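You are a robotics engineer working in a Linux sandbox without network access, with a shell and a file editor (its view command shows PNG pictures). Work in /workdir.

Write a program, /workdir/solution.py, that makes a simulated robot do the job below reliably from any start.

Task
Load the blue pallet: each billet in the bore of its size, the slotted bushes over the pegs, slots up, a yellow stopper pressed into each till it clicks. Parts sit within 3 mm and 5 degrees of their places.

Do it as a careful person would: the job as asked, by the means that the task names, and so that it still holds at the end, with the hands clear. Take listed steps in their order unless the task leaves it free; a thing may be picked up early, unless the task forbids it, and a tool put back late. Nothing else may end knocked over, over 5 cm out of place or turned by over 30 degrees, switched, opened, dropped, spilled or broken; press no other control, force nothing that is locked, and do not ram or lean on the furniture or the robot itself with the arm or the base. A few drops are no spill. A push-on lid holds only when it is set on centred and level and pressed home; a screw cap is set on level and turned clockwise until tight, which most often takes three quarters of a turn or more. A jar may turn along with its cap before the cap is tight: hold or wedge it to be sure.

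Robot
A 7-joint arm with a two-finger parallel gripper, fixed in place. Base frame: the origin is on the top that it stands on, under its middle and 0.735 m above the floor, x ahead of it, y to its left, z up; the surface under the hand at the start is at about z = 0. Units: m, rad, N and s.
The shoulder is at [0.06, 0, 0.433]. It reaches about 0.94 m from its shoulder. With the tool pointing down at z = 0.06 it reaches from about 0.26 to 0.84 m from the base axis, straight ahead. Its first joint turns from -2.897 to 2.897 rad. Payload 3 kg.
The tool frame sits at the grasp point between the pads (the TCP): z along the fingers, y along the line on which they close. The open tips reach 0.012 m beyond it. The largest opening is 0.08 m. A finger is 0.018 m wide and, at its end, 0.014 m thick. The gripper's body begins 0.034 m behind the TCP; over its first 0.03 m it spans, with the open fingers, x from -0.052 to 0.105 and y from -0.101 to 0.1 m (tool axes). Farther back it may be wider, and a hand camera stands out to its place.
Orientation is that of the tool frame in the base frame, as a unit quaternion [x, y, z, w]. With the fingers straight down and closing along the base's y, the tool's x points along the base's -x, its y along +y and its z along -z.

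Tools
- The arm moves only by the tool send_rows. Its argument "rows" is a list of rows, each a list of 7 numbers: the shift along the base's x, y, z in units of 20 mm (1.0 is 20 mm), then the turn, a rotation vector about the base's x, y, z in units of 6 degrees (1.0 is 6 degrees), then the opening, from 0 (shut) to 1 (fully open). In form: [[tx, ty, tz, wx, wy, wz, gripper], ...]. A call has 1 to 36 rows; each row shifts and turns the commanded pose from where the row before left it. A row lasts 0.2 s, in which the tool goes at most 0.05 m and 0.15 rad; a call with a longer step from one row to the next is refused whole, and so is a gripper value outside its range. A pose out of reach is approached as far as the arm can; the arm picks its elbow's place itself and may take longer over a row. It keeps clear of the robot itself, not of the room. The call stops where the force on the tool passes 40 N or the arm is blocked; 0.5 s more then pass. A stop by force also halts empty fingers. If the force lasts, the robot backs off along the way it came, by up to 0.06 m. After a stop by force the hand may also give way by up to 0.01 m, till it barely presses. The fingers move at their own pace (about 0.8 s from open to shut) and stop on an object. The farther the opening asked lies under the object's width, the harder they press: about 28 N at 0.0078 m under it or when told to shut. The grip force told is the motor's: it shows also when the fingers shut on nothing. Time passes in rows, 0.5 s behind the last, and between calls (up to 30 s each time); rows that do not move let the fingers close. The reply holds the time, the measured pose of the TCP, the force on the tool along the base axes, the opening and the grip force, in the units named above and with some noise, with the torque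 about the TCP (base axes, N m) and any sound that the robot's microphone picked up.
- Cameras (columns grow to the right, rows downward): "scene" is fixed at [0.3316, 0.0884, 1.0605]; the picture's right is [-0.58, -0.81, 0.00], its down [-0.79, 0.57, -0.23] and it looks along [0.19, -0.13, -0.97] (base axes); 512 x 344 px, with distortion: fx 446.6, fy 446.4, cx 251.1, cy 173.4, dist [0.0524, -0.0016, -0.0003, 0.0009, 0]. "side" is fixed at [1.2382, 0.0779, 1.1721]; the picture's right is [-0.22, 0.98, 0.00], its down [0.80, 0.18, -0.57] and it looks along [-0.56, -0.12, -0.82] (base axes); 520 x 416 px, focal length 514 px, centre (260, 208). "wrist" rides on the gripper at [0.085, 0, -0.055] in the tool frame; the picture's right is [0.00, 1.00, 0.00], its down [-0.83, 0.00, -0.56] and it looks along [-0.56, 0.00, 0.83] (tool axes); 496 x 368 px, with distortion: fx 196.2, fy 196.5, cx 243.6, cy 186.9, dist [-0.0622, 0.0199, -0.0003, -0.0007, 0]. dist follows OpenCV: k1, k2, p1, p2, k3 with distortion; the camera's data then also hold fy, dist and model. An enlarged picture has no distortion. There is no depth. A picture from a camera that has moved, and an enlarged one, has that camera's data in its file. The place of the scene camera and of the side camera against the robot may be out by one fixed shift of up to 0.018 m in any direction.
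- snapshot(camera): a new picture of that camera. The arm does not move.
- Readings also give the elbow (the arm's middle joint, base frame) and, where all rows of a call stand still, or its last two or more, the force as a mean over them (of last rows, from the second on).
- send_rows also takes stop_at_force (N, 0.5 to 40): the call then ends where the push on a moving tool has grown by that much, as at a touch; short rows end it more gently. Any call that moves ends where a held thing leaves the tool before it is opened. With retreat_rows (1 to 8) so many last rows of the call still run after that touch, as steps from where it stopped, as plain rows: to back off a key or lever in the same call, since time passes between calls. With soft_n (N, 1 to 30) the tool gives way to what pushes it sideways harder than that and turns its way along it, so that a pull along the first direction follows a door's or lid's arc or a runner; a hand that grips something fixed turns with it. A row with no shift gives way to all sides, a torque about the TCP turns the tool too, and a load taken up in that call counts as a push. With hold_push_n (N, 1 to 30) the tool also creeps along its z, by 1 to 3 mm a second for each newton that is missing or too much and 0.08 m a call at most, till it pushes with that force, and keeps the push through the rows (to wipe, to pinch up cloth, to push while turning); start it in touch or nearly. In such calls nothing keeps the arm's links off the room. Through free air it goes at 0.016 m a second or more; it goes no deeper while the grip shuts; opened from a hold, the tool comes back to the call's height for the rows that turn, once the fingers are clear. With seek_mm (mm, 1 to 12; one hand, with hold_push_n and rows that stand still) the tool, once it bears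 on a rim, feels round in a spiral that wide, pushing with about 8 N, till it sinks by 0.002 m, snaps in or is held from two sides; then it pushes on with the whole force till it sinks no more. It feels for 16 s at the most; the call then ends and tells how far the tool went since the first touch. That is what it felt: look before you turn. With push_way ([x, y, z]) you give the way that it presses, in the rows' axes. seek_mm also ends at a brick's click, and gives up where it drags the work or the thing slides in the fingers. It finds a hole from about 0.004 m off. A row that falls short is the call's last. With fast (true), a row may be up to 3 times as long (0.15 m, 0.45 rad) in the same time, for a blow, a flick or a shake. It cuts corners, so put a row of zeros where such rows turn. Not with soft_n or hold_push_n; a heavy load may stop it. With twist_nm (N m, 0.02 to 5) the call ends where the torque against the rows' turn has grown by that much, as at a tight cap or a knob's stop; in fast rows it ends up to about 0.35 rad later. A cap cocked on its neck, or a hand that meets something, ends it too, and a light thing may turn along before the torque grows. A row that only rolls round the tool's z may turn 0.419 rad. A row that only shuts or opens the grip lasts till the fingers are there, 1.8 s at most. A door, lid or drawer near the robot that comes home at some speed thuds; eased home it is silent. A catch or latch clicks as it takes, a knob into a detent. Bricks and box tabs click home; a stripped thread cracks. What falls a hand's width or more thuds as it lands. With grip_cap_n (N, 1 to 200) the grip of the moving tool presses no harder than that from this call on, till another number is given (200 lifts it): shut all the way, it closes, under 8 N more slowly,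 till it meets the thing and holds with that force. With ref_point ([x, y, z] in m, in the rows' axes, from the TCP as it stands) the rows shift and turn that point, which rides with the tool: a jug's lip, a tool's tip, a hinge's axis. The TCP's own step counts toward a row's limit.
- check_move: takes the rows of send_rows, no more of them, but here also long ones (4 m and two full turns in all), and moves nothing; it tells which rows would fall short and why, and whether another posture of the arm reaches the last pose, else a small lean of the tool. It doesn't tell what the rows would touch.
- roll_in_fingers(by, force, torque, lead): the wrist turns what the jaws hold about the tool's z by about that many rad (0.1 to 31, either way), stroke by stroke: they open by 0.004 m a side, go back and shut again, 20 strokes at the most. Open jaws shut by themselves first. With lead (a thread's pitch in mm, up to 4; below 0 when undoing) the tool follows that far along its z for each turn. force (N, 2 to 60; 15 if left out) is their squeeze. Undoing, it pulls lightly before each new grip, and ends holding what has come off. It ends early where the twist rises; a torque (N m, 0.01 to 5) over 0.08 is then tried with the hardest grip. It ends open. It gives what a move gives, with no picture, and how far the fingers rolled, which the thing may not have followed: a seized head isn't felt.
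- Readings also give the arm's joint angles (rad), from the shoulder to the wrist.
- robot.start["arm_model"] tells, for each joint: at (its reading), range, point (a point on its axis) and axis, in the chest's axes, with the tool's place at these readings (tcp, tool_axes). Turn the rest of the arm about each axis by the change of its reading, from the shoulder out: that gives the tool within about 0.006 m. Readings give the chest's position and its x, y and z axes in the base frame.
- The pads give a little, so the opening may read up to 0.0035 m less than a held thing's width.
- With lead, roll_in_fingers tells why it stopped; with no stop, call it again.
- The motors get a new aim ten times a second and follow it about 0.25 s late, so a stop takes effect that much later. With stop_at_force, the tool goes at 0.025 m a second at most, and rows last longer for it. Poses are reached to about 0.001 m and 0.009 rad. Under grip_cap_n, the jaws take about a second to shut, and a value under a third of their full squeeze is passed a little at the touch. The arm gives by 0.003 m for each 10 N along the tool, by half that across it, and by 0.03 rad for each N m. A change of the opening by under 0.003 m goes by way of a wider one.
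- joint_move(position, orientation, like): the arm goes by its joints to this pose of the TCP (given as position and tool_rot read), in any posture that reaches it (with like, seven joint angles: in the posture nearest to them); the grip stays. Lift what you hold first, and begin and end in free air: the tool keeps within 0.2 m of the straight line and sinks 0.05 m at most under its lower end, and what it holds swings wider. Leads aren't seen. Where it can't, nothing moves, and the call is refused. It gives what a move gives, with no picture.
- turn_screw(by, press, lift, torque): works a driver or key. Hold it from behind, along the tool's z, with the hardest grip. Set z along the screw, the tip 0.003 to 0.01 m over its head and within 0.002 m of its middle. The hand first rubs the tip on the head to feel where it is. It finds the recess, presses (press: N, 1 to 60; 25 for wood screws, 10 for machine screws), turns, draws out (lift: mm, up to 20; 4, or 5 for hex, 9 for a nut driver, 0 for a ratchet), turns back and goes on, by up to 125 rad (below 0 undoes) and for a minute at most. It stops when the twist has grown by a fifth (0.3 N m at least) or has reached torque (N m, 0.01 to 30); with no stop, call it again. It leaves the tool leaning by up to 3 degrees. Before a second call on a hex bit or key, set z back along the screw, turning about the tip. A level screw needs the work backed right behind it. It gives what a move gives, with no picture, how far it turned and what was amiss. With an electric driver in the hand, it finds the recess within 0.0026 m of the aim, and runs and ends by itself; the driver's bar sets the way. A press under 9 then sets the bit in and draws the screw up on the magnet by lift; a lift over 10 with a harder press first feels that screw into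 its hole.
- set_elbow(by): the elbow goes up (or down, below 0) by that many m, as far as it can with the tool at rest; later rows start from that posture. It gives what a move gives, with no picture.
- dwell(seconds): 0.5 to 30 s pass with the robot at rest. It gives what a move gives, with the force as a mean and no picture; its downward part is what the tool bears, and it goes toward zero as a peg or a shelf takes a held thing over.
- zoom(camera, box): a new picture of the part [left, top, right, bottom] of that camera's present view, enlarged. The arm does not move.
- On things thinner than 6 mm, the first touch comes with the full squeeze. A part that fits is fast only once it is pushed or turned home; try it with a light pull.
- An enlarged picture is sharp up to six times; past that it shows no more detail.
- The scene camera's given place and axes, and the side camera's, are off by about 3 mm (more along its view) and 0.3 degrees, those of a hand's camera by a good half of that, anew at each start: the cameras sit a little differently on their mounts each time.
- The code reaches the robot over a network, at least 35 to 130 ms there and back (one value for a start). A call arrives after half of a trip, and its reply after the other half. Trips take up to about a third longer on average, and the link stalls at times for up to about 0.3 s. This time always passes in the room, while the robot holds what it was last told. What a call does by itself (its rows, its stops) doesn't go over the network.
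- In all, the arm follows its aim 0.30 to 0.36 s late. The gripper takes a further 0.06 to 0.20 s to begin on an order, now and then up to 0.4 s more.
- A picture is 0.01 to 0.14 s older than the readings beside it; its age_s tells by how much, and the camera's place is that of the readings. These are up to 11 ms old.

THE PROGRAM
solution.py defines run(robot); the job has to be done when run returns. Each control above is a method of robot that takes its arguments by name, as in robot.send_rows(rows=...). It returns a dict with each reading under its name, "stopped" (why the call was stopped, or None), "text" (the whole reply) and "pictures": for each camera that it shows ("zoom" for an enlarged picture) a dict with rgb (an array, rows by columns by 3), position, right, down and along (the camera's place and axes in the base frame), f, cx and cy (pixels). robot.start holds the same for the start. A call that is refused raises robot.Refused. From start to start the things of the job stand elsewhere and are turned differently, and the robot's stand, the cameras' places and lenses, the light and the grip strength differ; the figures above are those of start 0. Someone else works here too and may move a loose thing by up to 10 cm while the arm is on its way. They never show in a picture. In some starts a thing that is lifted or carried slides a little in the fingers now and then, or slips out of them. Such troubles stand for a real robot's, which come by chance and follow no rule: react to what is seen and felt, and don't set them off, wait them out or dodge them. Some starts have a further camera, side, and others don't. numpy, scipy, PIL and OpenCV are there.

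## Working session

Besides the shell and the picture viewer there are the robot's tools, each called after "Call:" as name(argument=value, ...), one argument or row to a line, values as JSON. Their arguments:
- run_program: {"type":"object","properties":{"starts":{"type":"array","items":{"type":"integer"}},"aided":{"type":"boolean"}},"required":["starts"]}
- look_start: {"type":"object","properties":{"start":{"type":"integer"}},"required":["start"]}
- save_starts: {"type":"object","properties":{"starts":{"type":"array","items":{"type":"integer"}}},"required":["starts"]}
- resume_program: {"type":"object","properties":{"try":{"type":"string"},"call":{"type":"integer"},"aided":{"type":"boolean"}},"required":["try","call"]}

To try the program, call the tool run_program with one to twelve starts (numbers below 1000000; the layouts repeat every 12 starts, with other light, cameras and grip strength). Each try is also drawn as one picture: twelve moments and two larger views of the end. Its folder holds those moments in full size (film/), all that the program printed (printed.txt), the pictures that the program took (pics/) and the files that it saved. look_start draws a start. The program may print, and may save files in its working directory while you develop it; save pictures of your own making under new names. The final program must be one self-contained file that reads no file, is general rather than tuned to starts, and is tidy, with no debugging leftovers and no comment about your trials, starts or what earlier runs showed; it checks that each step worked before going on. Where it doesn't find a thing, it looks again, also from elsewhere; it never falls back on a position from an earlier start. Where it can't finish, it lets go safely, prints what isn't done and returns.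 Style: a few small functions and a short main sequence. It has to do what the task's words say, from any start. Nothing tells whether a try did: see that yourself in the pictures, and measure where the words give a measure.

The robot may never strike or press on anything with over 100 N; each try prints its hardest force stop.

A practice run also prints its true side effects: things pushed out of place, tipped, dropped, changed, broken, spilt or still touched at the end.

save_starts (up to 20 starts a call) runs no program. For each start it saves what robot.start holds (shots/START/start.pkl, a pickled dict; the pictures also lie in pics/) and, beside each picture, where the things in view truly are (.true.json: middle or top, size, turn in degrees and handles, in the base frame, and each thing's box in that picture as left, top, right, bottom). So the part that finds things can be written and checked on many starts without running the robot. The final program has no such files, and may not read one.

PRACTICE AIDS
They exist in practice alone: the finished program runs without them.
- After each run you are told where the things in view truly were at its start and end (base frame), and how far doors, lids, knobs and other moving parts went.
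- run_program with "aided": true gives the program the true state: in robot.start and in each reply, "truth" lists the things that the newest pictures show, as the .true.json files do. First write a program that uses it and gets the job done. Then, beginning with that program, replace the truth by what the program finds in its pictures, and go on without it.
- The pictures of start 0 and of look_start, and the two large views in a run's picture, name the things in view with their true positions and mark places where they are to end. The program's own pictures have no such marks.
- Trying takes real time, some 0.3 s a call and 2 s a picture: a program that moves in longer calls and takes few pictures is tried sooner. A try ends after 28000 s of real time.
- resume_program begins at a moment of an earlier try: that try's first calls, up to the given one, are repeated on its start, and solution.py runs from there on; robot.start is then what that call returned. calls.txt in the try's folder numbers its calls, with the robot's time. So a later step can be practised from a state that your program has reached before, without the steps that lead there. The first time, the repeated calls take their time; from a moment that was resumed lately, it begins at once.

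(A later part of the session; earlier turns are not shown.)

```bash
cd /workdir; cat dev/p3_plan.py dev/p4_arm.py
```

```text
# ---------------------------------------------------------------- planning

STANDOFF = 0.06  # the hand comes in along its own axis from this far
TRAVEL_HEIGHT = 0.16  # of the empty hand
CLEARANCE = 0.02  # under a carried part
PICK_MARGIN, DROP_MARGIN = 0.016, 0.009  # by how much the fingers stand wider than the part
REGRIP_COST, MOST_COST = 2.5, 55
REACH = 0.55  # of the map of the bench, from the pallet
YAWS = np.radians(np.arange(-90, 181, 15))  # from the azimuth
TILTS = np.radians([0, 10, 20, 30, 36, 42, 50, 58, 65])
SHALLOWS = (0, 0.003, 0.006, 0.008)  # how far the TCP may stay short of a fallen part's axis
ROBOT_FOOT = [Solid(np.zeros(3), np.eye(3), np.array([-0.15, -0.22, 0.06]), np.array([0.15, 0.22, 0.1]), False),
              Solid(SHOULDER * (1, 1, 0), np.eye(3), np.array([-0.093, -0.093, 0.1]), np.array([0.093, 0.093, 0.6]), True)]
WRIST_UNDERSIDE = ring(0.04, -0.06 * UP)[0][::5]

Grip = namedtuple("Grip", "place turn width")  # the tool in the frame of the part; turn is in yaw and tilt
LEVEL_GRIP = Grip(np.array([0.0074, 0, 0.043]), (0, 1.19), 0.035)
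Plan = namedtuple("Plan", "cost part grip source target seat")  # a part goes from pose to pose, maybe into a seat


@dataclass
class Bench:
    """What is known of the bench."""
    pallet: np.ndarray
    grid: Grid
    ground: list  # places where something was seen to stand on the bench
    filled: list = field(default_factory=list)  # seats
    parts: list = field(default_factory=list)  # the loose ones
    clutter: np.ndarray = None  # the heights of all other things
    fixtures: np.ndarray = None  # the same in the first survey
    first_views: list = None  # of that survey
    lost: np.ndarray = None  # where the hand was when something last went wrong
    snags: list = field(default_factory=list)  # poses of the tool that have given trouble

    @cached_property
    def surround(self):
        return ndimage.maximum_filter(self.clutter, 7)

    def solids(self):
        return [solid for part in self.parts for solid in part_solids(part)] + pallet_model(self.pallet, self.filled)[1]

    def without(self, part):
        return replace(self, parts=[other for other in self.parts if other is not part])

    def open_seats(self):
        """The seats that can take a part now; a stopper's has to wait for its bush."""
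        return [seat for index, seat in enumerate(SEATS) if seat not in self.filled
                and (seat.kind is not STOPPER or SEATS[index - len(COLUMNS)] in self.filled)]

    def missing(self):
        """The kinds of the parts that are neither loaded nor found."""
        kinds = [seat.kind for seat in SEATS if seat not in self.filled]
        for part in self.parts:
            kinds.remove(part.kind)
        return kinds

    def heights(self):
        heights = self.clutter
        for solid in self.solids() + ROBOT_FOOT:
            enter, leave = ray_span(solid, self.grid.points(1), -UP)
            heights = np.where(enter < leave, np.maximum(heights, 1 - enter), heights)
        return heights

    def vacate(self, points):
        """Cut the clutter down under points that the hand has reached."""
        lowest = np.full(self.clutter.shape, 1.0)
        np.minimum.at(lowest, self.grid.cells(points), points[:, 2] - 0.005)
        self.clutter = np.clip(ndimage.minimum_filter(lowest, 3), self.pallet[2], self.clutter)

    def over_ground(self, points):
        return Delaunay(self.ground).find_simplex(points[..., :2]) >= 0


def tool_on(part_pose, grip):
    return wrapped(placed(part_pose, grip.place) + np.r_[0, 0, 0, grip.turn])


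def part_in(tool_pose, grip):
    return placed(tool_pose - np.r_[0, 0, 0, grip.turn], -grip.place)


def raised(pose):
    return lifted(pose, max(TRAVEL_HEIGHT - pose[2], 0))


def wrist_of(pose):
    """The wrist's middle from the shoulder (ahead, aside, up), and the hand's dip; also for arrays of poses."""
    x, y, z, yaw, tilt = pose
    back, aside = np.sin(tilt) * np.cos(yaw - azimuth(pose)), np.sin(tilt) * np.sin(yaw - azimuth(pose))
    dip = np.arctan2(np.cos(tilt), -back)
    return (np.hypot(x - SHOULDER[0], y) + 0.207 * back - 0.088 * np.sin(dip), 0.207 * aside,
            z - SHOULDER[2] + 0.207 * np.cos(tilt) - 0.088 * np.cos(dip), dip)


def strain(pose):
    """Near 0 in the middle of the arm's range, and over 1 where the elbow or the wrist can't give the pose."""
    ahead, aside, up, dip = wrist_of(pose)
    span = np.sqrt(ahead ** 2 + aside ** 2 + up ** 2)
    corner = np.arccos(np.clip((span ** 2 + 0.3928 ** 2 - 0.3266 ** 2) / (2 * span * 0.3928), -1, 1))
    bend = dip + np.arctan2(up, ahead) - corner - 0.21
    roll = pose[3] - azimuth(pose) - np.pi / 4
    return np.abs([(span - 0.47) / 0.245, (bend - 1.3) / 1.75, roll / 2.62, pose[4] / 1.35]).max(0)


@lru_cache
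def hand_points(opening, sweep):
    """Points on the faces of the hand as it comes in along its axis, in the tool frame."""
    points = []
    for low, high in hand_boxes(opening):
        low = low - UP * sweep
        steps = [np.linspace(a, b, int((b - a) / 0.008) + 2) for a, b in zip(low, high)]
        lattice = np.stack(np.meshgrid(*steps), -1).reshape(-1, 3)
        points.append(lattice[((lattice == low) | (lattice == high)).any(1)])
    return np.vstack(points)


def arm_points(pose, tool_points):
    """Points of the tool frame at a pose, together with the underside of the wrist."""
    wrist = placed((*SHOULDER, azimuth(pose), 0), wrist_of(pose)[:3])[:3]
    return np.vstack([pose[:3] + tool_points @ tool_axes(pose).T, wrist + WRIST_UNDERSIDE])


def pose_cost(bench, pose, opening, solids):
    """Infinite where the hand can't be; else it grows as the hand comes near things or the end of its reach."""
    if strain(pose) > 1:
        return np.inf
    points = arm_points(pose, hand_points(opening, STANDOFF))
    points = points[points[:, 2] < max(0.14, pose[2] + 0.05)]
    gaps = [points[:, 2].min() - bench.pallet[2]]
    for solid in solids:
        gaps.append(distance(solid, points).min())
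        if min(gaps) < 0.002:
            return np.inf
    worst = max(strain(p) for p in (pose, backed(pose, STANDOFF), raised(backed(pose, STANDOFF))))
    cells = bench.grid.cells(points)
    buried, near = (max((tops[cells] + 0.004 - points[:, 2]).max(), 0) for tops in (bench.clutter, bench.surround))
    snags = [snag - pose for snag in bench.snags if np.linalg.norm((snag - pose)[:3]) < 0.03]
    if worst > 1 or buried > 0.08 or len(snags) > 3:
        return np.inf
    trouble = sum(1 + 4 * (abs(snag[3]) < 0.5 and abs(snag[4]) < 0.3) for snag in snags)
    tight = sum(max(1 - gap / 0.012, 0) ** 2 for gap in gaps)
    return 2 * tight + buried / 0.01 + near / 0.06 + 15 * max(worst - 0.9, 0) + trouble


def stances(part):
    """The poses that all describe a part as it rests, for it is round and a billet's ends are alike."""
    yaw, tilt = part.pose[3:]
    if lies(part):
        tilts = (tilt, tilt - np.copysign(np.pi, tilt)) if part.kind in BILLETS else (tilt,)
        angles = [pair for either in tilts for pair in ((yaw, either), (yaw + np.pi, -either))]
    else:
        angles = [(azimuth(part.pose) + turn, either) for turn in YAWS for either in ((0,) if upright(part) else (np.pi, -np.pi))]
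    return [placed(np.r_[middle(part), pair], -UP * part.kind.stack[-1][2] / 2) for pair in angles]


def upright_grips(kind):
    """Ever more tilted grips, deep and shallow, in which the fingertips end at the same height of the part."""
    for tilt in TILTS:
        along = np.array([np.sin(tilt), 0, np.cos(tilt)])
        for shallow in (0, 0.006) if tilt > 0.5 else (0,):
            height = kind.tip + (0.012 - shallow) * along[2] + 0.009 * along[0]
            yield 3 * tilt ** 2 + 100 * shallow, Grip(UP * height + shallow * along, (0, tilt), 2 * kind.stack[-1][0])


def righting_grips(kind):
    """Grips across a part's widest place from all round, in which the wrist can stand it up; clear of the palm."""
    radius, length = max(kind.stack)[0], kind.stack[-1][2]
    for shallow, hold, tilt in product(SHALLOWS, kind.holds, np.radians(np.arange(-180, 180, 4))):
        along = np.array([np.sin(tilt), 0, np.cos(tilt)])
        if max(-hold * along[2], (length - hold) * along[2]) + radius * abs(along[0]) - shallow < 0.031:
            yield 150 * shallow, Grip(UP * hold + shallow * along, (0, tilt), 2 * radius)


def shifting_grips(part):
    """Grips that only serve to move a lying part: by its ends or, as a stopper is so stubby, from any side."""
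    length, rest = part.kind.stack[-1][2], part.pose[4]
    yaws = np.radians(np.arange(15, 360, 15) if part.kind is STOPPER else (90, 270))
    for shallow, yaw, tilt in product(SHALLOWS, yaws, (0, 0.35, 0.7)):
        along = tool_axes((0, 0, 0, yaw, tilt))[:, 2] @ axes_of((0, 0, 0, 0, rest))
        yield 150 * shallow + 1, Grip(UP * length / 2 - shallow * along, (yaw, tilt - rest), length)


def grips(part):
    if upright(part):
        return upright_grips(part.kind)
    return [*righting_grips(part.kind), *(shifting_grips(part) if lies(part) else ())]


def serves(plan, goal, seat):
    """Whether a pick suits a goal: a seat takes only an upright part, and a shifting grip can't tilt one."""
    if seat:
        return upright(plan.part) and plan.grip.turn[1] <= goal.kind.lean
    return not plan.grip.turn[0] or np.isclose(abs(goal.pose[4]), abs(plan.part.pose[4]))


def best_stances(bench, part, margin):
    """A function of a grip and a liked yaw of the tool that gives the cost and the pose of a part's best stance."""
    solids = [solid for solid in bench.solids() if np.linalg.norm(solid.origin - part.pose[:3]) < 0.3] + ROBOT_FOOT
    poses = stances(part)

    def best_stance(grip, liked):
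        tools = [tool_on(pose, grip) for pose in poses]
        costs = [pose_cost(bench, tool, grip.width + margin, solids) + 0.08 * abs(tool[3] - liked) for tool in tools]
        return min(costs), poses[np.argmin(costs)]

    return best_stance


def picks(bench, part):
    """The ways to pick a part up, as plans that have no target yet, the cheapest first."""
    best_stance, plans = best_stances(bench.without(part), part, PICK_MARGIN), []
    for cost, grip in grips(part):
        pick_cost, source = best_stance(grip, azimuth(part.pose))
        plans.append(Plan(cost + pick_cost, part, grip, source, None, None))
    return sorted(plans, key=lambda plan: plan.cost)


def best_plan(bench, plans, goal, seat, bound):
    """The cheapest way, under a bound, to bring a part to a goal after one of its picks; None if there is none."""
    best, best_stance = None, best_stances(bench.without(plans[0].part), goal, DROP_MARGIN)
    for plan in plans:
        if plan.cost < bound and serves(plan, goal, seat):
            drop_cost, target = best_stance(plan.grip, tool_on(plan.source, plan.grip)[3])
            if plan.cost + drop_cost < bound:
                bound = plan.cost + drop_cost
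                best = plan._replace(cost=bound, target=target, seat=seat)
    return best


def free_spots(bench, part):
    """Places for a part where there is known to be bench: the roomiest in easy reach, and for a fallen part
    also those where a nearly level hand fits best, as it has to when it stands the part up."""
    def level_cost(cell):
        standing = rested(part.kind, (*grid.xy[cell], floor), 0, 0)
        return best_stances(bench, standing, DROP_MARGIN)(LEVEL_GRIP, azimuth(standing.pose))[0] - 10 * score[cell]

    grid, floor = bench.grid, bench.pallet[2]
    room, inside = (ndimage.distance_transform_edt(free) * grid.cell
                    for free in (bench.heights() < floor + 0.02, bench.over_ground(grid.xy)))
    radius = np.linalg.norm(grid.xy - SHOULDER[:2], axis=-1)
    usable = (room > 0.025) & (inside > 0.01)
    score = (np.minimum(room, 0.11) + np.minimum(inside, 0.03) - 0.2 * np.abs(radius - 0.45) + 1) * usable
    cells = grid.peaks(score, 4, 0.03)
    if not upright(part):
        cells += sorted(map(tuple, 6 * np.argwhere(usable[::6, ::6])), key=level_cost)[:2]
    return [np.r_[grid.xy[cell], floor] for cell in cells if usable[cell]]


def plan_for(bench, part, seat, spots, bound, staged=False):
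    """The first move, at the cost of all, of the cheapest way to seat a part, with changes of grip at free spots."""
    plans, others = picks(bench, part), bench.without(part)
    best = best_plan(bench, plans, Part(part.kind, placed(bench.pallet, seat.place)), seat, bound)
    for tilt in [tilt for tilt in part.kind.rests if tilt < abs(part.pose[4]) + (-0.1 if staged else 0.1)]:
        for spot, turn in product(spots, (-2.2, -3.1, -1.3, 0.5, -0.4, 1.4) if tilt else (0,)):
            limit, rest = (best.cost if best else bound) - REGRIP_COST, rested(part.kind, spot, azimuth(spot) + turn, tilt)
            plan = best_plan(bench, plans, rest, None, limit)
            onward = plan and plan_for(others, rest, seat, spots, limit - plan.cost, staged=True)
            if onward:
                best = plan._replace(cost=plan.cost + onward.cost + REGRIP_COST)
            if best and tilt:
                return best
    return best


def next_plan(bench, seat):
    """The best move towards filling a seat; None if there is none. A part that is at a seat of its own stays there."""
    def at(part, seat):
        return np.linalg.norm((middle(part) - placed(bench.pallet, seat.place)[:3])[:2]) < 0.028

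    alike = [other for other in bench.open_seats() if other.kind is seat.kind]
    parts = [part for part in bench.parts if at(part, seat)]
    parts = parts or [part for part in bench.parts if not any(at(part, other) for other in alike)]
    best = None
    for part in sorted([part for part in parts if part.kind is seat.kind], key=lambda part: abs(part.pose[4])):
        best = plan_for(bench, part, seat, free_spots(bench.without(part), part), best.cost if best else MOST_COST) or best
    return best


def refuge(bench, plan):
    """Where to set down the part of a plan that has failed: upright at a free spot, or else where it came from."""
    rests = [rested(plan.part.kind, spot, 0, 0) for spot in free_spots(bench, plan.part)]
    moves = [best_plan(bench, [plan], rest, None, MOST_COST) for rest in rests]
    return min(filter(None, moves), key=lambda move: move.cost).target if any(moves) else plan.source


def least_heights(tops, cell, points):
    """For each cell of a map of heights, how high over it the origin of some points must be for all to clear it."""
    depths = np.full((71, 71), -1.0)
    np.maximum.at(depths, Grid((0, 0), 35 * cell, cell).cells(points), -points[:, 2])
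    return -ndimage.grey_erosion(-tops, footprint=depths > -1, structure=depths)


def cheapest_path(places, risks, first, last):
    """The way through a lattice, never back along its first axis, with the least sum of length times risk."""
    index = np.arange(risks.size, dtype=np.int32).reshape(risks.shape)
    fro, places = index[:-1, 1:-1, 1:-1].ravel(), places.reshape(risks.size, -1)
    tos = [fro + index[step] - index[0, 1, 1] for step in product(range(2), range(3), range(3))]
    costs = np.concatenate([np.linalg.norm(places[fro] - places[to], axis=1) * risks.flat[to] for to in tos])
    graph = csr_matrix((costs, (np.tile(fro, len(tos)), np.concatenate(tos))), (risks.size,) * 2)
    before = dijkstra(graph, indices=index[first], return_predecessors=True)[1]
    path = [index[last]]
    while before[path[-1]] >= 0:
        path.append(before[path[-1]])
    return np.unravel_index(path[::-1], risks.shape)


def lowest_way(bench, tops, start, goal, bulk, careful):
    """Poses from start to goal that keep the hand low and in reach; a careful way also keeps off the bench's edges."""
    grid = Grid(bench.grid.corner + REACH, REACH, 2 * bench.grid.cell)
    turns = np.linspace(start, goal, int(np.linalg.norm((goal - start)[3:]) / 0.25) + 2)
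    heights = np.array([least_heights(tops[::2, ::2], grid.cell, bulk(turn)) for turn in [*turns, goal]])
    heights = np.maximum(heights, 0 if careful else TRAVEL_HEIGHT)
    poses = np.array([np.dstack([grid.points(z), np.full(grid.xy.shape, turn[3:])]) for z, turn in zip(heights, [*turns, goal])])
    rise = (heights - heights.min((1, 2), keepdims=True)) / CLEARANCE
    risks = 1 + rise + ndimage.gaussian_filter(rise + 4 * careful * ~bench.over_ground(grid.xy), (0, 2, 2))
    risks += 300 * np.maximum(strain(np.moveaxis(poses, -1, 0)) - 0.92, 0)
    first, last = np.clip([grid.cells(start), grid.cells(goal)], 1, len(grid.xy) - 2)
    nodes = cheapest_path(poses * (1, 1, 0.5, 0.04, 0.04), risks, (0, *first), (len(turns) - 1, *last))
    return np.vstack([start, ndimage.uniform_filter1d(poses[nodes], 3, axis=0)[1:-1], goal])


def best_route(bench, start, goal, opening, load=()):
    """A way that clears all things, down to a goal or to as near over it as is surely free.

    A load is kept low, so that a slip does the least harm.
    """
    def bulk(pose):
        hand = arm_points(pose, hand_points(opening, 0)) - lifted(pose, 0.008)[:3]
        return np.vstack([hand, np.reshape(load, (-1, 3)) @ tool_axes(pose).T - UP * CLEARANCE])

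    heights, loaded = bench.heights(), len(load) > 0
    heights = heights + np.clip(heights - bench.pallet[2], 0, 0.005)
    tops = [ndimage.maximum_filter(heights, size) for size in (1, 3, 5, 7)]  # the margin narrows at the ends
    route, stride = lowest_way(bench, tops[-1], start, goal, bulk, loaded), 2 if loaded else 5
    for index, pose in enumerate(route):
        points = bulk(pose) + (*pose[:2], 0)
        pose[2] = (tops[min(index, len(route) - 1 - index, 3)][bench.grid.cells(points)] - points[:, 2]).max()
    end = lifted(goal, max(route[-1, 2] - goal[2], 0))
    least = 0 if loaded else np.linspace(raised(start)[2], raised(goal)[2], len(route))
    route[:, 2] = np.maximum(ndimage.maximum_filter1d(route[:, 2], 2 * stride + 1), least)
    return [*route[:-1:stride], route[-1], end]


# ---------------------------------------------------------------- the arm

FULL_OPENING = 0.08


class Surprise(Exception):
    """Something isn't as it was expected; the bench has to be looked over again."""


class Snag(Surprise):
    """A surprise that may be down to the pose of the hand."""


def camera_axes(picture):
    return Rotation.from_matrix(np.c_[picture["right"], picture["down"], picture["along"]]).as_matrix()


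def view_of(picture, eye, axes, blinds=(), gains=1):
    centre = np.array([picture["cx"], picture["cy"]]) - 0.5
    return View(picture["rgb"] * np.float32(gains), picture["f"], centre, eye, axes, list(blinds))


class Arm:
    """The robot with its latest readings, the opening that is asked for and the hand camera's calibration."""

    def __init__(self, robot):
        self.robot, self.now, self.opening, self.clicked = robot, robot.start, FULL_OPENING, False
        self.mount = CAMERA_PLACE, self.axes().T @ camera_axes(robot.start["pictures"]["wrist"])
        self.gains, self.grip = np.ones(3), None

    def axes(self):
        return Rotation.from_quat(self.now["tool_rot"]).as_matrix()

    def pose(self):
        axes = self.axes()
        return wrapped(np.r_[self.now["position"], np.arctan2(-axes[0, 1], axes[1, 1]), np.arctan2(axes[2, 0], -axes[2, 2])])

    def holds(self):
        return self.opening == 0 and self.now["width"] > 0.005

    def send(self, rows, **options):
        """Run rows of a shift and a turn, and make sure that what was held is still there."""
        held = self.holds()
        self.now = self.robot.send_rows(rows=[[*map(float, row), self.opening / FULL_OPENING] for row in rows], **options)
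        self.clicked |= "snap" in str(self.now.get("heard"))
        if held and self.opening == 0 and (not self.holds() or "left the tool" in str(self.now["stopped"])):
            raise Surprise("the part has slipped out of the fingers")

    def move(self, path, pace=0.045, **options):
        """Go through poses on straight lines, by at most `pace` a row, as far as the arm gets."""
        poses = [self.pose()]
        for goal in path:
            change = goal - poses[-1]
            count = int(max(np.linalg.norm(change[:3]) / pace, np.linalg.norm(change[3:]) / 0.12)) + 1
            poses += list(np.linspace(poses[-1], goal, count + 1)[1:])
        poses = poses[1:] + poses[-1:]
        for first in range(0, len(poses), 36):
            frames = [(self.pose()[:3], self.axes())] + [(p[:3], tool_axes(p)) for p in poses[first:first + 36]]
            rows = [np.r_[(b - a) / 0.02, Rotation.from_matrix(to @ fro.T).as_rotvec(degrees=True) / 6]
                    for (a, fro), (b, to) in zip(frames, frames[1:])]
            self.send(rows, **options)
            if self.now["stopped"] or np.linalg.norm(self.pose()[:3] - frames[-1][0]) > 0.015:
                return

    def go(self, path, within=0.015, **options):
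        """Move, and make sure that the end of the path is reached."""
        self.move(path, **options)
        miss = np.abs(self.pose() - path[-1])
        if miss[:3].max() > within or miss[3:].max() > 0.08:
            raise Snag("the hand didn't get to where it should")

    def rise(self, height):
        """Go straight up to a height, and come in from the end of the arm's reach if need be."""
        pose = lifted(self.pose(), max(height - self.pose()[2], 0))
        path = [raised(self.pose()), pose]
        if strain(pose) > 0.9:
            path[1] = np.r_[placed((*SHOULDER[:2], pose[2], azimuth(pose), 0), (0.48, 0, 0))[:3], pose[3], 0]
        self.move(path)

    def mend_posture(self):
        """Bring the elbow back over the line from the shoulder to the hand when it has drifted off it."""
        if abs(self.now["joint angles"][2]) > 0.6:
            self.rise(0.3)
            heading, yaw = azimuth(self.pose()), self.pose()[3]
            with suppress(self.robot.Refused):
                self.now = self.robot.joint_move(position=self.now["position"], orientation=self.now["tool_rot"],
                                                 like=[heading, 0.3, 0, 2.2, 0, 0.6, heading - yaw])

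    def set_opening(self, opening):
        self.opening = opening
        self.send(np.zeros((1, 6)))

    def look(self, point, half_angle):
        """An enlarged picture of the hand camera round a point."""
        place, axes, lens = self.pose()[:3], self.axes(), self.robot.start["pictures"]["wrist"]
        eye, eye_axes = place + axes @ self.mount[0], axes @ self.mount[1]
        local, size = (point - eye) @ eye_axes, np.array(lens["rgb"].shape[1::-1])
        half = np.minimum(lens["f"] * half_angle / size[0], 0.5) * size
        centre = np.clip((lens["cx"], lens["cy"]) + lens["f"] * local[:2] / local[2], half, size - half)
        box = np.rint([centre - half, centre + half]).astype(int).ravel().tolist()
        picture = self.robot.zoom(camera="wrist", box=box)["pictures"]["zoom"]
        blinds = [Solid(place, axes, low, high, False) for low, high in hand_boxes(self.now["width"])[:7]]
        return view_of(picture, eye, eye_axes, blinds, self.gains)

    def look_from(self, station, point=None, half_angle=0.8):
        """Take the camera to a pose high over the bench, and picture a point or all that lies before the fingers."""
        pose = np.r_[station[:3] - tool_axes(station) @ CAMERA_PLACE, station[3:]]
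        if self.pose()[2] < pose[2] - 0.05:
            self.rise(pose[2])
        self.go([pose])
        return self.look(station[:3] + tool_axes(station) @ SIGHT_LINE if point is None else point, half_angle)

    def overview(self):
        size = self.robot.start["pictures"]["scene"]["rgb"].shape[1::-1]
        picture = self.robot.zoom(camera="scene", box=[0, 0, *size])["pictures"]["zoom"]
        return view_of(picture, np.array(picture["position"]), camera_axes(picture))
```

```bash
cd /workdir; cat dev/p5_job.py dev/p8_inject.py dev/p9_debug.py; cat dev/held.py dev/ed.py dev/t26.py
```

```text
# ---------------------------------------------------------------- looking over the bench

SURVEY_HEIGHT = 0.42
SURVEY_LINE = ((0.24, 0.35), (0.38, 0.35), (0.52, 0.3), (0.62, 0.05))  # the camera's radius and tilt
SURVEY_SIDES = ((-0.3, -0.1, 0.1, 0.3), (0.2, 0, -0.2))  # the second only if a part is missed
# How far edges are sought, round by round.
COARSE, FINE, WIDE = (0.003, 0.002, 0.001), (0.004, 0.002, 0.001, 0.0007), (0.006, 0.004, 0.003, 0.002, 0.001)


def survey_stations(heading, sides):
    """Poses of the camera to and fro over the bench."""
    return [placed((*SHOULDER[:2], SURVEY_HEIGHT, heading, 0), (min(radius, np.sqrt(0.63 ** 2 - side ** 2)), side, 0), tilt)
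            for index, side in enumerate(sides) for radius, tilt in SURVEY_LINE[::(-1) ** index]]


def pallet_views(arm, pallet):
    aims = [np.r_[pallet[:3] + UP * PLATE[2], azimuth(pallet) + yaw, tilt]
            for yaw, tilt in ((2.9, 0.15), (1.5, 0), (-1.3, 0), (0, 0.35))]
    return [arm.look_from(np.r_[aim[:3] - 0.27 * tool_axes(aim) @ SIGHT_LINE, aim[3:]]) for aim in aims]


def search_pallet(arm):
    """Find the pallet with the fixed camera, else by taking the hand camera round."""
    pallet = find_pallet(arm.overview())
    for heading in (0, -0.7, 0.7, -1.4, 1.4):
        if pallet is None:
            pallet = find_pallet(arm.look_from(survey_stations(heading, [0])[1]))
    if pallet is None:
        raise Surprise("the pallet is not to be seen")
    return pallet


def first_look(arm):
    """Find the pallet and calibrate the hand camera on it."""
    arm.rise(0.35)
    views = pallet_views(arm, search_pallet(arm))
    pallet = find_pallet(views[-1])
    if pallet is None:
        raise Surprise("the pallet has gone")
    pallet, error = calibrate(views, pallet)
    if min(support([view], pallet_model(pallet, [])).mean() for view in views) < 0.6:
        raise Surprise("the pictures of the pallet don't agree")
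    arm.mount, arm.gains = nudged(*arm.mount, error), white_balance(views, pallet)
    corners = [placed(pallet, PLATE * (x, y, 0))[:2] for x in (-1, 1) for y in (-1, 1)]
    return Bench(pallet, Grid(pallet, REACH, 0.004), corners, lost=pallet)


def track_pallet(bench, views):
    """Correct the pallet's pose, as it is loose; tells whether it was near enough to its last place for that."""
    pose = fit(views, lambda p: pallet_model(p, bench.filled), bench.pallet, (0.005, 0.005, 0.0005, 0.03, 0), FINE)
    held = support(views, pallet_model(pose, bench.filled))
    if len(held) < 60 or held.mean() < 0.5:
        return False
    bench.pallet = pose
    return True


def regain_pallet(bench, views):
    """Track the pallet, and seek it in one view after the other if it has been moved."""
    for view in views:
        if track_pallet(bench, views):
            return
        found = find_pallet(view, bench.filled)
        if found is not None:
            bench.pallet = np.r_[found[:2], bench.pallet[2], found[3:]]
    raise Surprise("the pallet is not to be seen")


def map_clutter(bench, views):
    floor, solids = bench.pallet[2], bench.solids()
    gaps = np.min([distance(solid, bench.grid.points(floor + 0.01)) for solid in solids], 0)
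    bench.clutter = np.where(gaps < 0.008, floor, clutter_heights(views, bench.grid, floor, solids + ROBOT_FOOT[:1]))


def suspects(bench, known):
    """Where to look for a missing part: where one was known, then at small things that are new or near the mishap."""
    grid, floor = bench.grid, bench.pallet[2]
    weights = 0.3 * (bench.clutter > floor) + 0.7 * (bench.clutter > ndimage.maximum_filter(bench.fixtures, 3))
    score = ndimage.gaussian_filter(weights, 1.5) - ndimage.gaussian_filter(weights, 8)
    nearness = 0.4 + np.exp(-((grid.xy - bench.lost[:2]) ** 2).sum(-1) / 0.2 ** 2)
    places = [(score[cell], grid.xy[cell]) for cell in grid.peaks(score * nearness, 6, 0.03)]
    places += [(0.2, placed(bench.pallet, PLATE * (x, 0, 0))[:2]) for x in (-0.5, 0.5)] + [(0.15, bench.lost[:2])]
    places.sort(key=lambda place: -place[0] * nearness[grid.cells(place[1])])
    unseen = [middle(old)[:2] for old in known if not any(same_place(old, part) for part in bench.parts)]
    return [np.r_[xy, level_at(bench.pallet, xy)] for xy in unseen + [xy for _, xy in places]]


def solids_beside(bench, seat):
    return pallet_model(bench.pallet, [other for other in bench.filled if other != seat])[1]


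def seat_sighting(views, bench, seat, kind):
    """A part of some kind that stands in a seat, however far it is in."""
    others = solids_beside(bench, seat)
    guesses = [Part(kind, lifted(placed(bench.pallet, seat.place), rise)) for rise in np.arange(0, seat.depth, 0.004)]
    return clearest(refine(views, guess, others, FINE[1:], rise=0.004) for guess in guesses)


def discounted(bench, found):
    """A part lies only after a fall, so edges that were there in the first survey don't speak for a lying one."""
    if not lies(found.part) or found.support < 0.5:
        return found
    return found._replace(support=found.support - 0.4 * refine(bench.first_views, found.part, [], COARSE[1:]).support)


def leaning_sighting(views, guess, others):
    """A part that leans on something. Such a fit has more freedom, so it has to be clearer than a level one."""
    part, held, evidence = refine(views, guess, others, WIDE, rise=0.008, lean=0.25)
    return Sighting(part, held - 0.08, 0.75 * evidence)


def inspect(bench, views, point):
    """The missing parts that close views of a place show, in whatever way they rest there."""
    sightings, others = [], bench.solids()
    for kind in dict.fromkeys(bench.missing()):
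        sightings += [refine(views, guess, others, COARSE) for guess in resting_guesses(views, point, kind, kind.rests)
                      if abs(level_at(bench.pallet, middle(guess)) - point[2]) < 0.01]
        sightings += [leaning_sighting(views, guess, others) for guess in resting_guesses(views, point, kind, (0.5, 1.2))]
        sightings += [seat_sighting(views, bench, seat, kind) for seat in bench.open_seats()]
    known = bench.parts + [part for part in pallet_parts(bench.pallet, bench.filled) if part.kind is not PEG]
    return best_parts([discounted(bench, found) for found in sightings], bench.missing(), known, 0.58)


def find_parts(arm, bench, views, stations):
    """Find the loose parts: those that stand where they stood, then by close looks from the stations the others."""
    first, known, bench.parts = bench.fixtures is None, bench.parts, []
    guesses = standing_guesses(views, bench.pallet, list(dict.fromkeys(bench.missing())))
    sightings = [refine(views, guess, bench.solids() + ROBOT_FOOT, COARSE) for guess in guesses]
    bench.parts = [part for part in best_parts(sightings, bench.missing(), [], 0.52)
                   if first or any(upright(old) and same_place(old, part) for old in known)]
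    map_clutter(bench, views)
    if first:
        bench.fixtures, bench.first_views = bench.clutter, list(views)
    for point in suspects(bench, known):
        clear = [station for station, view in zip(stations, views[-len(stations):]) if view.shows(point, view.blinds + ROBOT_FOOT)]
        if bench.missing() and clear:
            nearest = sorted(clear, key=lambda station: np.linalg.norm(station[:3] - point))[:3]
            bench.parts += inspect(bench, [arm.look_from(station, point, 0.25) for station in nearest], point)
    new = [found for found in sightings if bench.fixtures[bench.grid.cells(found.part.pose)] < bench.pallet[2] + 0.02]
    bench.parts += best_parts(new, bench.missing(), bench.parts, 0.6)


def take_stock(arm, bench):
    """Picture the bench from above, and find the pallet, the loose parts and the heights of all else."""
    views = []
    for sides in SURVEY_SIDES:
        arm.mend_posture()
        stations = survey_stations(azimuth(bench.pallet), sides)
        views += [arm.look_from(station) for station in stations]
        regain_pallet(bench, views)
        find_parts(arm, bench, views, stations)
        map_clutter(bench, views)
        bench.ground += [part.pose[:2] for part in bench.parts]
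        if not bench.missing():
            return


def is_home(views, bench, seat):
    def model_at(pose):
        return part_model(Part(seat.kind, pose), others)

    home, others = placed(bench.pallet, seat.place), solids_beside(bench, seat)
    pose = fit(views, model_at, home, (0.002, 0.002, 0.004, 0, 0), COARSE)
    held = support(views, model_at(pose))
    return len(held) > 25 and held.mean() > 0.5 and pose[2] - home[2] < 0.001 + seat.depth / 4


def check_pallet(arm, bench):
    """Look at the pallet from four sides; only the seats whose parts are seen to be home count as filled."""
    views = pallet_views(arm, bench.pallet)
    regain_pallet(bench, views)
    bench.filled = [seat for seat in bench.filled if is_home(views, bench, seat)]


# ---------------------------------------------------------------- handling

def pick(arm, bench, plan):
    """Look at a part from close by and grip it where it is now."""
    part, arm.grip = Part(plan.part.kind, plan.source), plan.grip
    arm.mend_posture()
    arm.opening = arm.grip.width + PICK_MARGIN
    arm.go(best_route(bench, arm.pose(), backed(tool_on(part.pose, arm.grip), STANDOFF), arm.opening))
    view, shifts = arm.look(middle(part), 0.45), [np.zeros(3), *ring(0.004, 0)[0][::2]]
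    sighting = clearest(refine([view], Part(part.kind, part.pose + (*shift, 0, 0)), bench.solids(), FINE) for shift in shifts)
    if sighting.support < (0.5 if lies(part) else 0.6):
        raise Snag(f"the {part.kind.name} is no longer where it was")
    pose = tool_on(sighting.part.pose, arm.grip)
    arm.go([backed(pose, STANDOFF - 0.01), pose], within=0.003, pace=0.01, soft_n=20, stop_at_force=6)
    bench.vacate(arm_points(pose, hand_points(arm.opening, STANDOFF)))
    arm.set_opening(0)
    if abs(arm.now["width"] + 0.001 - arm.grip.width) > 0.003:
        raise Snag(f"the fingers missed the {part.kind.name}")


def carry(arm, bench, kind, target):
    """Take the held part off its place and bring it to a pose."""
    pose = arm.pose()
    part = Part(kind, part_in(pose, arm.grip))
    load = (part_edges(part, pose[:3])[0] - pose[:3]) @ tool_axes(pose)
    clear = lifted(pose, 0.004)
    if level_at(bench.pallet, middle(part)) == bench.pallet[2]:
        clear = backed(clear, CLEARANCE - 0.004)
    arm.go([clear, *best_route(bench, clear, tool_on(target, arm.grip), arm.grip.width, load)], pace=0.025)


def held_part(arm, view, kind):
    """The part as it sits in the fingers now, for it may have slid down or swung; None if it can't be made out."""
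    def sighting(swing, slide):
        foot = (lifted(expected, -slide * kind.stack[-1][2]) - pivot)[:3] @ axes_of(pivot)
        guess = np.r_[placed(pivot + (0, 0, 0, 0, swing), foot)[:3], expected[3], expected[4] + swing]
        spread = (0.002, 0.002, 0.003, 0, 0.06 if swing else 0.03)
        pose = fit([view], lambda p: part_model(Part(kind, p)), guess, spread, FINE[1:] + (0.0005,) * 2)
        held = support([view], part_model(Part(kind, pose)), 0.0005).mean()
        return Sighting(Part(kind, pose), held, held - 0.1 * (abs(swing) + slide))

    expected, pivot, slides = part_in(arm.pose(), arm.grip), backed(arm.pose(), -0.008), np.linspace(0, 0.5, 7)
    best = clearest(sighting(0, slide) for slide in slides)
    if best.support < 0.7:  # seen along its axis, a part fits many tilts, so a swing is the last guess
        best = clearest([best, *(sighting(*pair) for pair in product(np.linspace(-0.8, 0.8, 9), slides))])
    return best.part if best.support > 0.5 else None


def hover(arm, bench, kind, pose):
    """Bring the held part over a pose and measure the grip there, again if the part has swung; gives the picture."""
    for _ in range(3):
        carry(arm, bench, kind, lifted(pose, CLEARANCE))
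        view = arm.look(pose[:3] + UP * CLEARANCE, 0.6)
        part, tool, before = held_part(arm, view, kind), arm.pose(), arm.grip
        if part is None:
            break
        arm.grip = before._replace(place=(tool - part.pose)[:3] @ axes_of(part.pose), turn=(tool - part.pose)[3:])
        view.blinds += part_solids(part)
        if abs(arm.grip.turn[1] - before.turn[1]) < 0.2:
            break
    return view


def lower(arm, target, seat):
    """Lower the held part until it bears. Press a stopper till it clicks, and feel for the hole if a part sticks."""
    def stuck():
        return part_in(arm.pose(), arm.grip)[2] - target[2] > 0.007

    snaps, arm.clicked = bool(seat) and seat.kind is STOPPER, False
    arm.move([tool_on(lifted(target, -0.008), arm.grip)], pace=0.003, soft_n=5, stop_at_force=15 if snaps else 7)
    if seat and (not arm.clicked if snaps else stuck()):
        arm.send(np.zeros((5, 6)), hold_push_n=25 if snaps else 10, seek_mm=4, push_way=[0, 0, -1])
    if stuck() and not arm.clicked:
        raise Snag("the part doesn't go down")


def let_go(arm):
    arm.set_opening(min(max(arm.now["width"] + DROP_MARGIN, arm.opening), FULL_OPENING))
    arm.move([backed(arm.pose(), STANDOFF)], pace=0.015)


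def deliver(arm, bench, kind, target, seat=None):
    """Bring the held part to a target, unless it already stands in it, and let go of it there."""
    depth = seat.depth if seat else 0
    if not seat or np.linalg.norm((part_in(arm.pose(), arm.grip) - target)[:2]) > 0.003:
        view = hover(arm, bench, kind, lifted(target, depth))
        if seat:
            if not track_pallet(bench, [view]):
                raise Surprise("the pallet is no longer where it was")
            target = turned(placed(bench.pallet, seat.place), target[3])
        arm.go([tool_on(lifted(target, depth + 0.004), arm.grip)], within=0.005, pace=0.005, soft_n=20, stop_at_force=6)
    lower(arm, target, seat)
    let_go(arm)
    if not seat:
        bench.parts.append(Part(kind, target))


def confirm_seated(arm, bench, seat):
    view = arm.look(placed(bench.pallet, seat.place)[:3] + UP * 0.03, 0.6)
    bench.filled.append(seat)
    track_pallet(bench, [view])
    if not is_home([view], bench, seat):
        bench.filled.remove(seat)
        raise Surprise(f"the {seat.kind.name} isn't home")


def carry_out(arm, bench, plan):
    """Pick and place a part. If it can't be placed it is set aside, and a pose that gave trouble is noted."""
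    bench.parts, picked, kind = bench.without(plan.part).parts, False, plan.part.kind
    try:
        pick(arm, bench, plan)
        picked = True
        deliver(arm, bench, kind, plan.target, plan.seat)
        if plan.seat:
            confirm_seated(arm, bench, plan.seat)
    except Surprise as surprise:
        bench.lost = arm.pose() if picked else plan.source
        if isinstance(surprise, Snag):
            bench.snags.append(tool_on(plan.target if picked else plan.source, plan.grip))
        if picked and arm.holds():
            deliver(arm, bench, kind, refuge(bench, plan))
        raise


def load_pallet(arm, bench):
    """Fill the seats in their order, passing over any for which there is no part or no way."""
    for seat in SEATS:
        for _ in range(6):
            plan = seat in bench.open_seats() and next_plan(bench, seat)
            if not plan:
                break
            carry_out(arm, bench, plan)


def free_hand(arm):
    """Set down whatever is still held, let go and draw back."""
    with suppress(Surprise):
        if arm.holds():
            arm.move([lifted(arm.pose(), -arm.pose()[2])], pace=0.005, stop_at_force=5)
    let_go(arm)
    arm.rise(TRAVEL_HEIGHT)


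def run(robot):
    arm, bench, patience = Arm(robot), None, 15
    while patience > 0 and (bench is None or bench.open_seats()):
        try:
            bench = bench or first_look(arm)
            take_stock(arm, bench)
            load_pallet(arm, bench)
            check_pallet(arm, bench)
            patience -= 5
        except (Surprise, robot.Refused) as surprise:
            print(f"Looking again: {surprise}")
            free_hand(arm)
            patience -= 1
    undone = [seat.kind.name for seat in SEATS if bench is None or seat not in bench.filled]
    print(f"Not loaded: {', '.join(undone)}" if undone else "The pallet is loaded.")


# ---- development only: let parts fall in mid-carry
import random as _rnd
_I={'n':0,'on':False}
_carry=carry
def carry(arm,bench,kind,target):
    if 'rng' not in _I: _I['rng']=_rnd.Random(int(arm.robot.start['pictures']['scene']['rgb'].sum()))
    _I['on']=_I['n']<INJECT_MAX and _I['rng'].random()<INJECT_P[kind.name[:2] if kind.name[0]=='s' else 'b']
    _I['z']=arm.pose()[2]
    try: _carry(arm,bench,kind,target)
    finally: _I['on']=False
_send=Arm.send
def _isend(self,rows,**o):
    if not _I['on'] or len(rows)<8: return _send(self,rows,**o)
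    _I['on']=False; _I['n']+=1
    z=np.cumsum([r[2] for r in rows])*0.02
    i=_I['rng'].choices(range(len(rows)-3),weights=np.maximum(z[1:-2],0.001)**2)[0]
    w=(self.now['width']+0.012)/0.08
    R=[[*map(float,r),w if i<=k<i+2 else 0.0] for k,r in enumerate(rows[:i+3])]+[[0.0]*7]*2
    self.now=self.robot.send_rows(rows=R)
    _log('!! INJECT lift %.0f'%(1000*z[i+1]),self.now['position'],self.now['width'])
    if not self.holds(): raise Surprise('the part has slipped out of the fingers')
    return _send(self,rows[i+3:],**o) if len(rows)>i+3 else None
Arm.send=_isend
INJECT_MAX,INJECT_P=6,{'b':0.35,'sl':0.45,'st':0.45}


# ---- development only
import time as _t, traceback as _tb, pickle as _pk
np.set_printoptions(precision=4,suppress=True,linewidth=200)
_L=[]; _S={}
import resource as _res, faulthandler as _fh
_F=open('log.txt','w',buffering=1); _C=open('crash.txt','w'); _fh.enable(_C)
def _log(*a): _F.write(' '.join(str(x) for x in a)+'\n')
class _Proxy:
    def __init__(s,r): s.r=r; s.start=r.start; s.Refused=r.Refused; s.n=0; s.truth=None
    def __getattr__(s,name):
        def call(**k):
            o=getattr(s.r,name)(**k); s.n+=1
            if o.get('truth'): s.truth=o['truth']
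            opt={a:b for a,b in k.items() if a not in('rows','position','orientation','like')}
            if name=='zoom': _log('  #%d zoom'%s.n,k['box'],'rss',_res.getrusage(0).ru_maxrss//1024)
            elif 'position' in o: _log('  #%d t%.0f'%(s.n,o.get('time',0)),name[:4],len(k.get('rows',[])),opt,o['position'],'w',o['width'],'F',o['contact_force'],'J',np.round(o['joint angles'],1).tolist(),o.get('heard') or '',('STOP '+o['stopped'][:110]) if o['stopped'] else '')
            else: _log('  #%d'%s.n,name,o['text'][:200])
            return o
        return call
def _wrap(name,show):
    f=globals()[name]
    def g(*a,**k):
        t=_t.process_time(); r=f(*a,**k)
        try:
            m=show(r,*a)
            if m is not None: _log(name,m,'(%.1fs)'%(_t.process_time()-t))
        except Exception as e: _log(name,'logfail',repr(e))
        return r
    globals()[name]=g
def _true(p):
    T=[x for x in _S['r'].truth or [] if 'centre' in x]
    if not T: return ''
    x=min(T,key=lambda x:np.linalg.norm(np.array(x['centre'])-middle(p)))
    return 'est-true %s'%np.round((middle(p)-x['centre'])*1000,1)
def _g(g): return 'grip %s %s'%(np.round(g.place*1000,1),np.round(np.degrees(g.turn),1))
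def _p(p): return '%s%s'%(p.kind.name[:2],np.round(p.pose,3).tolist())
_wrap('next_plan',lambda r,b,s:' '.join(map(str,('\n== %s cost %.2f'%(r.part.kind.name,r.cost),r.source,_g(r.grip),r.target,'SEAT' if r.seat else 'STAGE'))) if r else '\n== NO PLAN '+s.kind.name)
_wrap('find_parts',lambda r,arm,b,*a:([_p(p) for p in b.parts],'MISSING',[k.name for k in b.missing()]))
_wrap('suspects',lambda r,b,k:np.round(r,3).tolist() if b.missing() else None)
_wrap('inspect',lambda r,b,v,pt:(pt,[_p(p) for p in r]))
_wrap('best_parts',lambda r,s,w,k,least:[(_p(x.part),round(float(x.support),2),int(x.evidence)) for x in sorted(s,key=lambda x:-x.evidence)[:3]] if least==0.58 else None)
_wrap('calibrate',lambda r,*a:(r[0],r[1]*1000))
_wrap('track_pallet',lambda r,b,v:(r,b.pallet,round(float(support(v,pallet_model(b.pallet,b.filled)).mean()),2)))
def _held(r,arm,view,kind):
    if r is None: return 'NONE'
    grip=arm.grip; pose=arm.pose(); g=grip._replace(place=(pose[:3]-r.pose[:3])@axes_of(r.pose),turn=pose[3:]-r.pose[3:])
    return _g(g),'was',_g(grip),round(float(support([view],part_model(r),0.0005).mean()),2),_true(r)
_wrap('held_part',_held)
_wrap('lower',lambda r,arm,target,seat:('rise %.1f'%(1000*(part_in(arm.pose(),arm.grip)[2]-target[2])),arm.clicked))
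def _home(r,v,b,seat):
    home,others=placed(b.pallet,seat.place),solids_beside(b,seat); m=lambda p:part_model(Part(seat.kind,p),others)
    pose=fit(v,m,home,(0.002,0.002,0.004,0,0),COARSE)
    return bool(r),seat.kind.name[:2],'views',len(v),'sup %.2f'%support(v,m(pose)).mean(),'off',np.round(1000*(pose-home)[:3],1).tolist()
_wrap('is_home',_home)
_wrap('best_route',lambda r,*a:('z',[int(p[2]*1000) for p in r],'strain %.2f'%max(map(strain,r))))
_refine=refine
def refine(views,part,others,reaches,**k):
    r=_refine(views,part,others,reaches,**k)
    if len(reaches)==4 and len(views)==1 and r.support>0.4:
        alt=''
        _log('refine',part.kind.name[:2],np.round((r.part.pose-part.pose)*1000,1),'%.2f/%d'%(r.support,r.evidence),alt,_true(r.part))
    return r
_print=print
def print(*a): _print(*a); _log('!!',*a)
_run=run
def run(robot):
    _S['r']=_Proxy(robot)
    try: _run(_S['r'])
    except Exception: print(_tb.format_exc()[-900:])
    finally: _log('END rss',_res.getrusage(0).ru_maxrss//1024,'cpu',_t.process_time(),'limits',[_res.getrlimit(k) for k in (_res.RLIMIT_AS,_res.RLIMIT_CPU,_res.RLIMIT_DATA)])
import re
def helds(run):
    """(call, kind, view, tool pose, grip before, grip measured) of each held_part of a run"""
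    ks,get,pallet=runviews(run); P=pics(run); out=[]
    j=json.load(open(f'runs/{run}/pics/000_wrist.json')) if glob.glob(f'runs/{run}/pics/000_wrist.json') else None
    M=np.array([[0,1,0],[-0.83,0,-0.56],[-0.56,0,0.83]]).T
    if j: M=np.diag([-1,1,-1]).T@np.c_[j['right'],j['down'],j['along']]
    for l in open(f'runs/{run}/log.txt'):
        if l.startswith('== ') and 'NO PLAN' not in l: kind=KK[l[3:l.index(' cost')]]
        m=re.match(r'  #(\d+) zoom',l)
        if m: call=int(m.group(1))
        m=re.match(r'  #\d+ t\d+ send.*\} \[(.*?)\] w ([\d.]+)',l)
        if m: pos,w=np.array(eval(m.group(1))),float(m.group(2))
        if l.startswith('held_part') and 'NONE' not in l:
            n=[float(x) for x in re.findall(r'-?\d+\.?\d*(?:e-?\d+)?',l.replace('np.float64',''))]
            raw=picview(P[call]); axes=raw.axes@np.linalg.inv(M); v=get(call)
            tool=wrapped(np.r_[pos,np.arctan2(-axes[0,1],axes[1,1]),np.arctan2(axes[2,0],-axes[2,2])])
            v.blinds=[Solid(pos,axes,lo,hi,False) for lo,hi in hand_boxes(w)[:7]]
            g=lambda n:Grip(np.array(n[:3])/1000,np.radians(n[3:5]),w)
            out.append((call,kind,v,tool,g(n[5:10]),g(n[:5])))
    return out
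def sub(f,*pairs):
    p=open(f).read()
    for a,b in zip(pairs[::2],pairs[1::2]):
        assert p.count(a)==1,(f,a,p.count(a))
        p=p.replace(a,b)
    open(f,'w').write(p)
def between(f,a,b,new):
    p=open(f).read(); i=p.index(a); j=p.index(b,i) if b else len(p)
    open(f,'w').write(p[:i]+new+p[j:])
P1,P2,P3,P4,P5,P9=['dev/'+n+'.py' for n in 'p1_model p2_vision p3_plan p4_arm p5_job p9_debug'.split()]
exec(open('dev/lib.py').read()); exec(open('dev/held.py').read())
ims=[]
for run,k in (('021_start110',83),('021_start109',71),('021_start106',115)):
    c,kind,v,tool,g0,g1=[h for h in helds(run) if h[0]==k][0]
    print(tool,v.rgb.shape)
    v.rgb=np.clip(v.rgb,0,255).astype(np.uint8)
    for g in (g0,g1):
        p=Part(kind,part_in(tool,g)); print(support([v],part_model(p),0.0005).mean())
        ims.append(cv2.resize(draw(v,[part_model(p)],2)[100:,200:-200],None,fx=.85,fy=.85))
cv2.imwrite('dev/a.png',np.vstack([np.hstack(ims[0::2]),np.hstack(ims[1::2])]))
```

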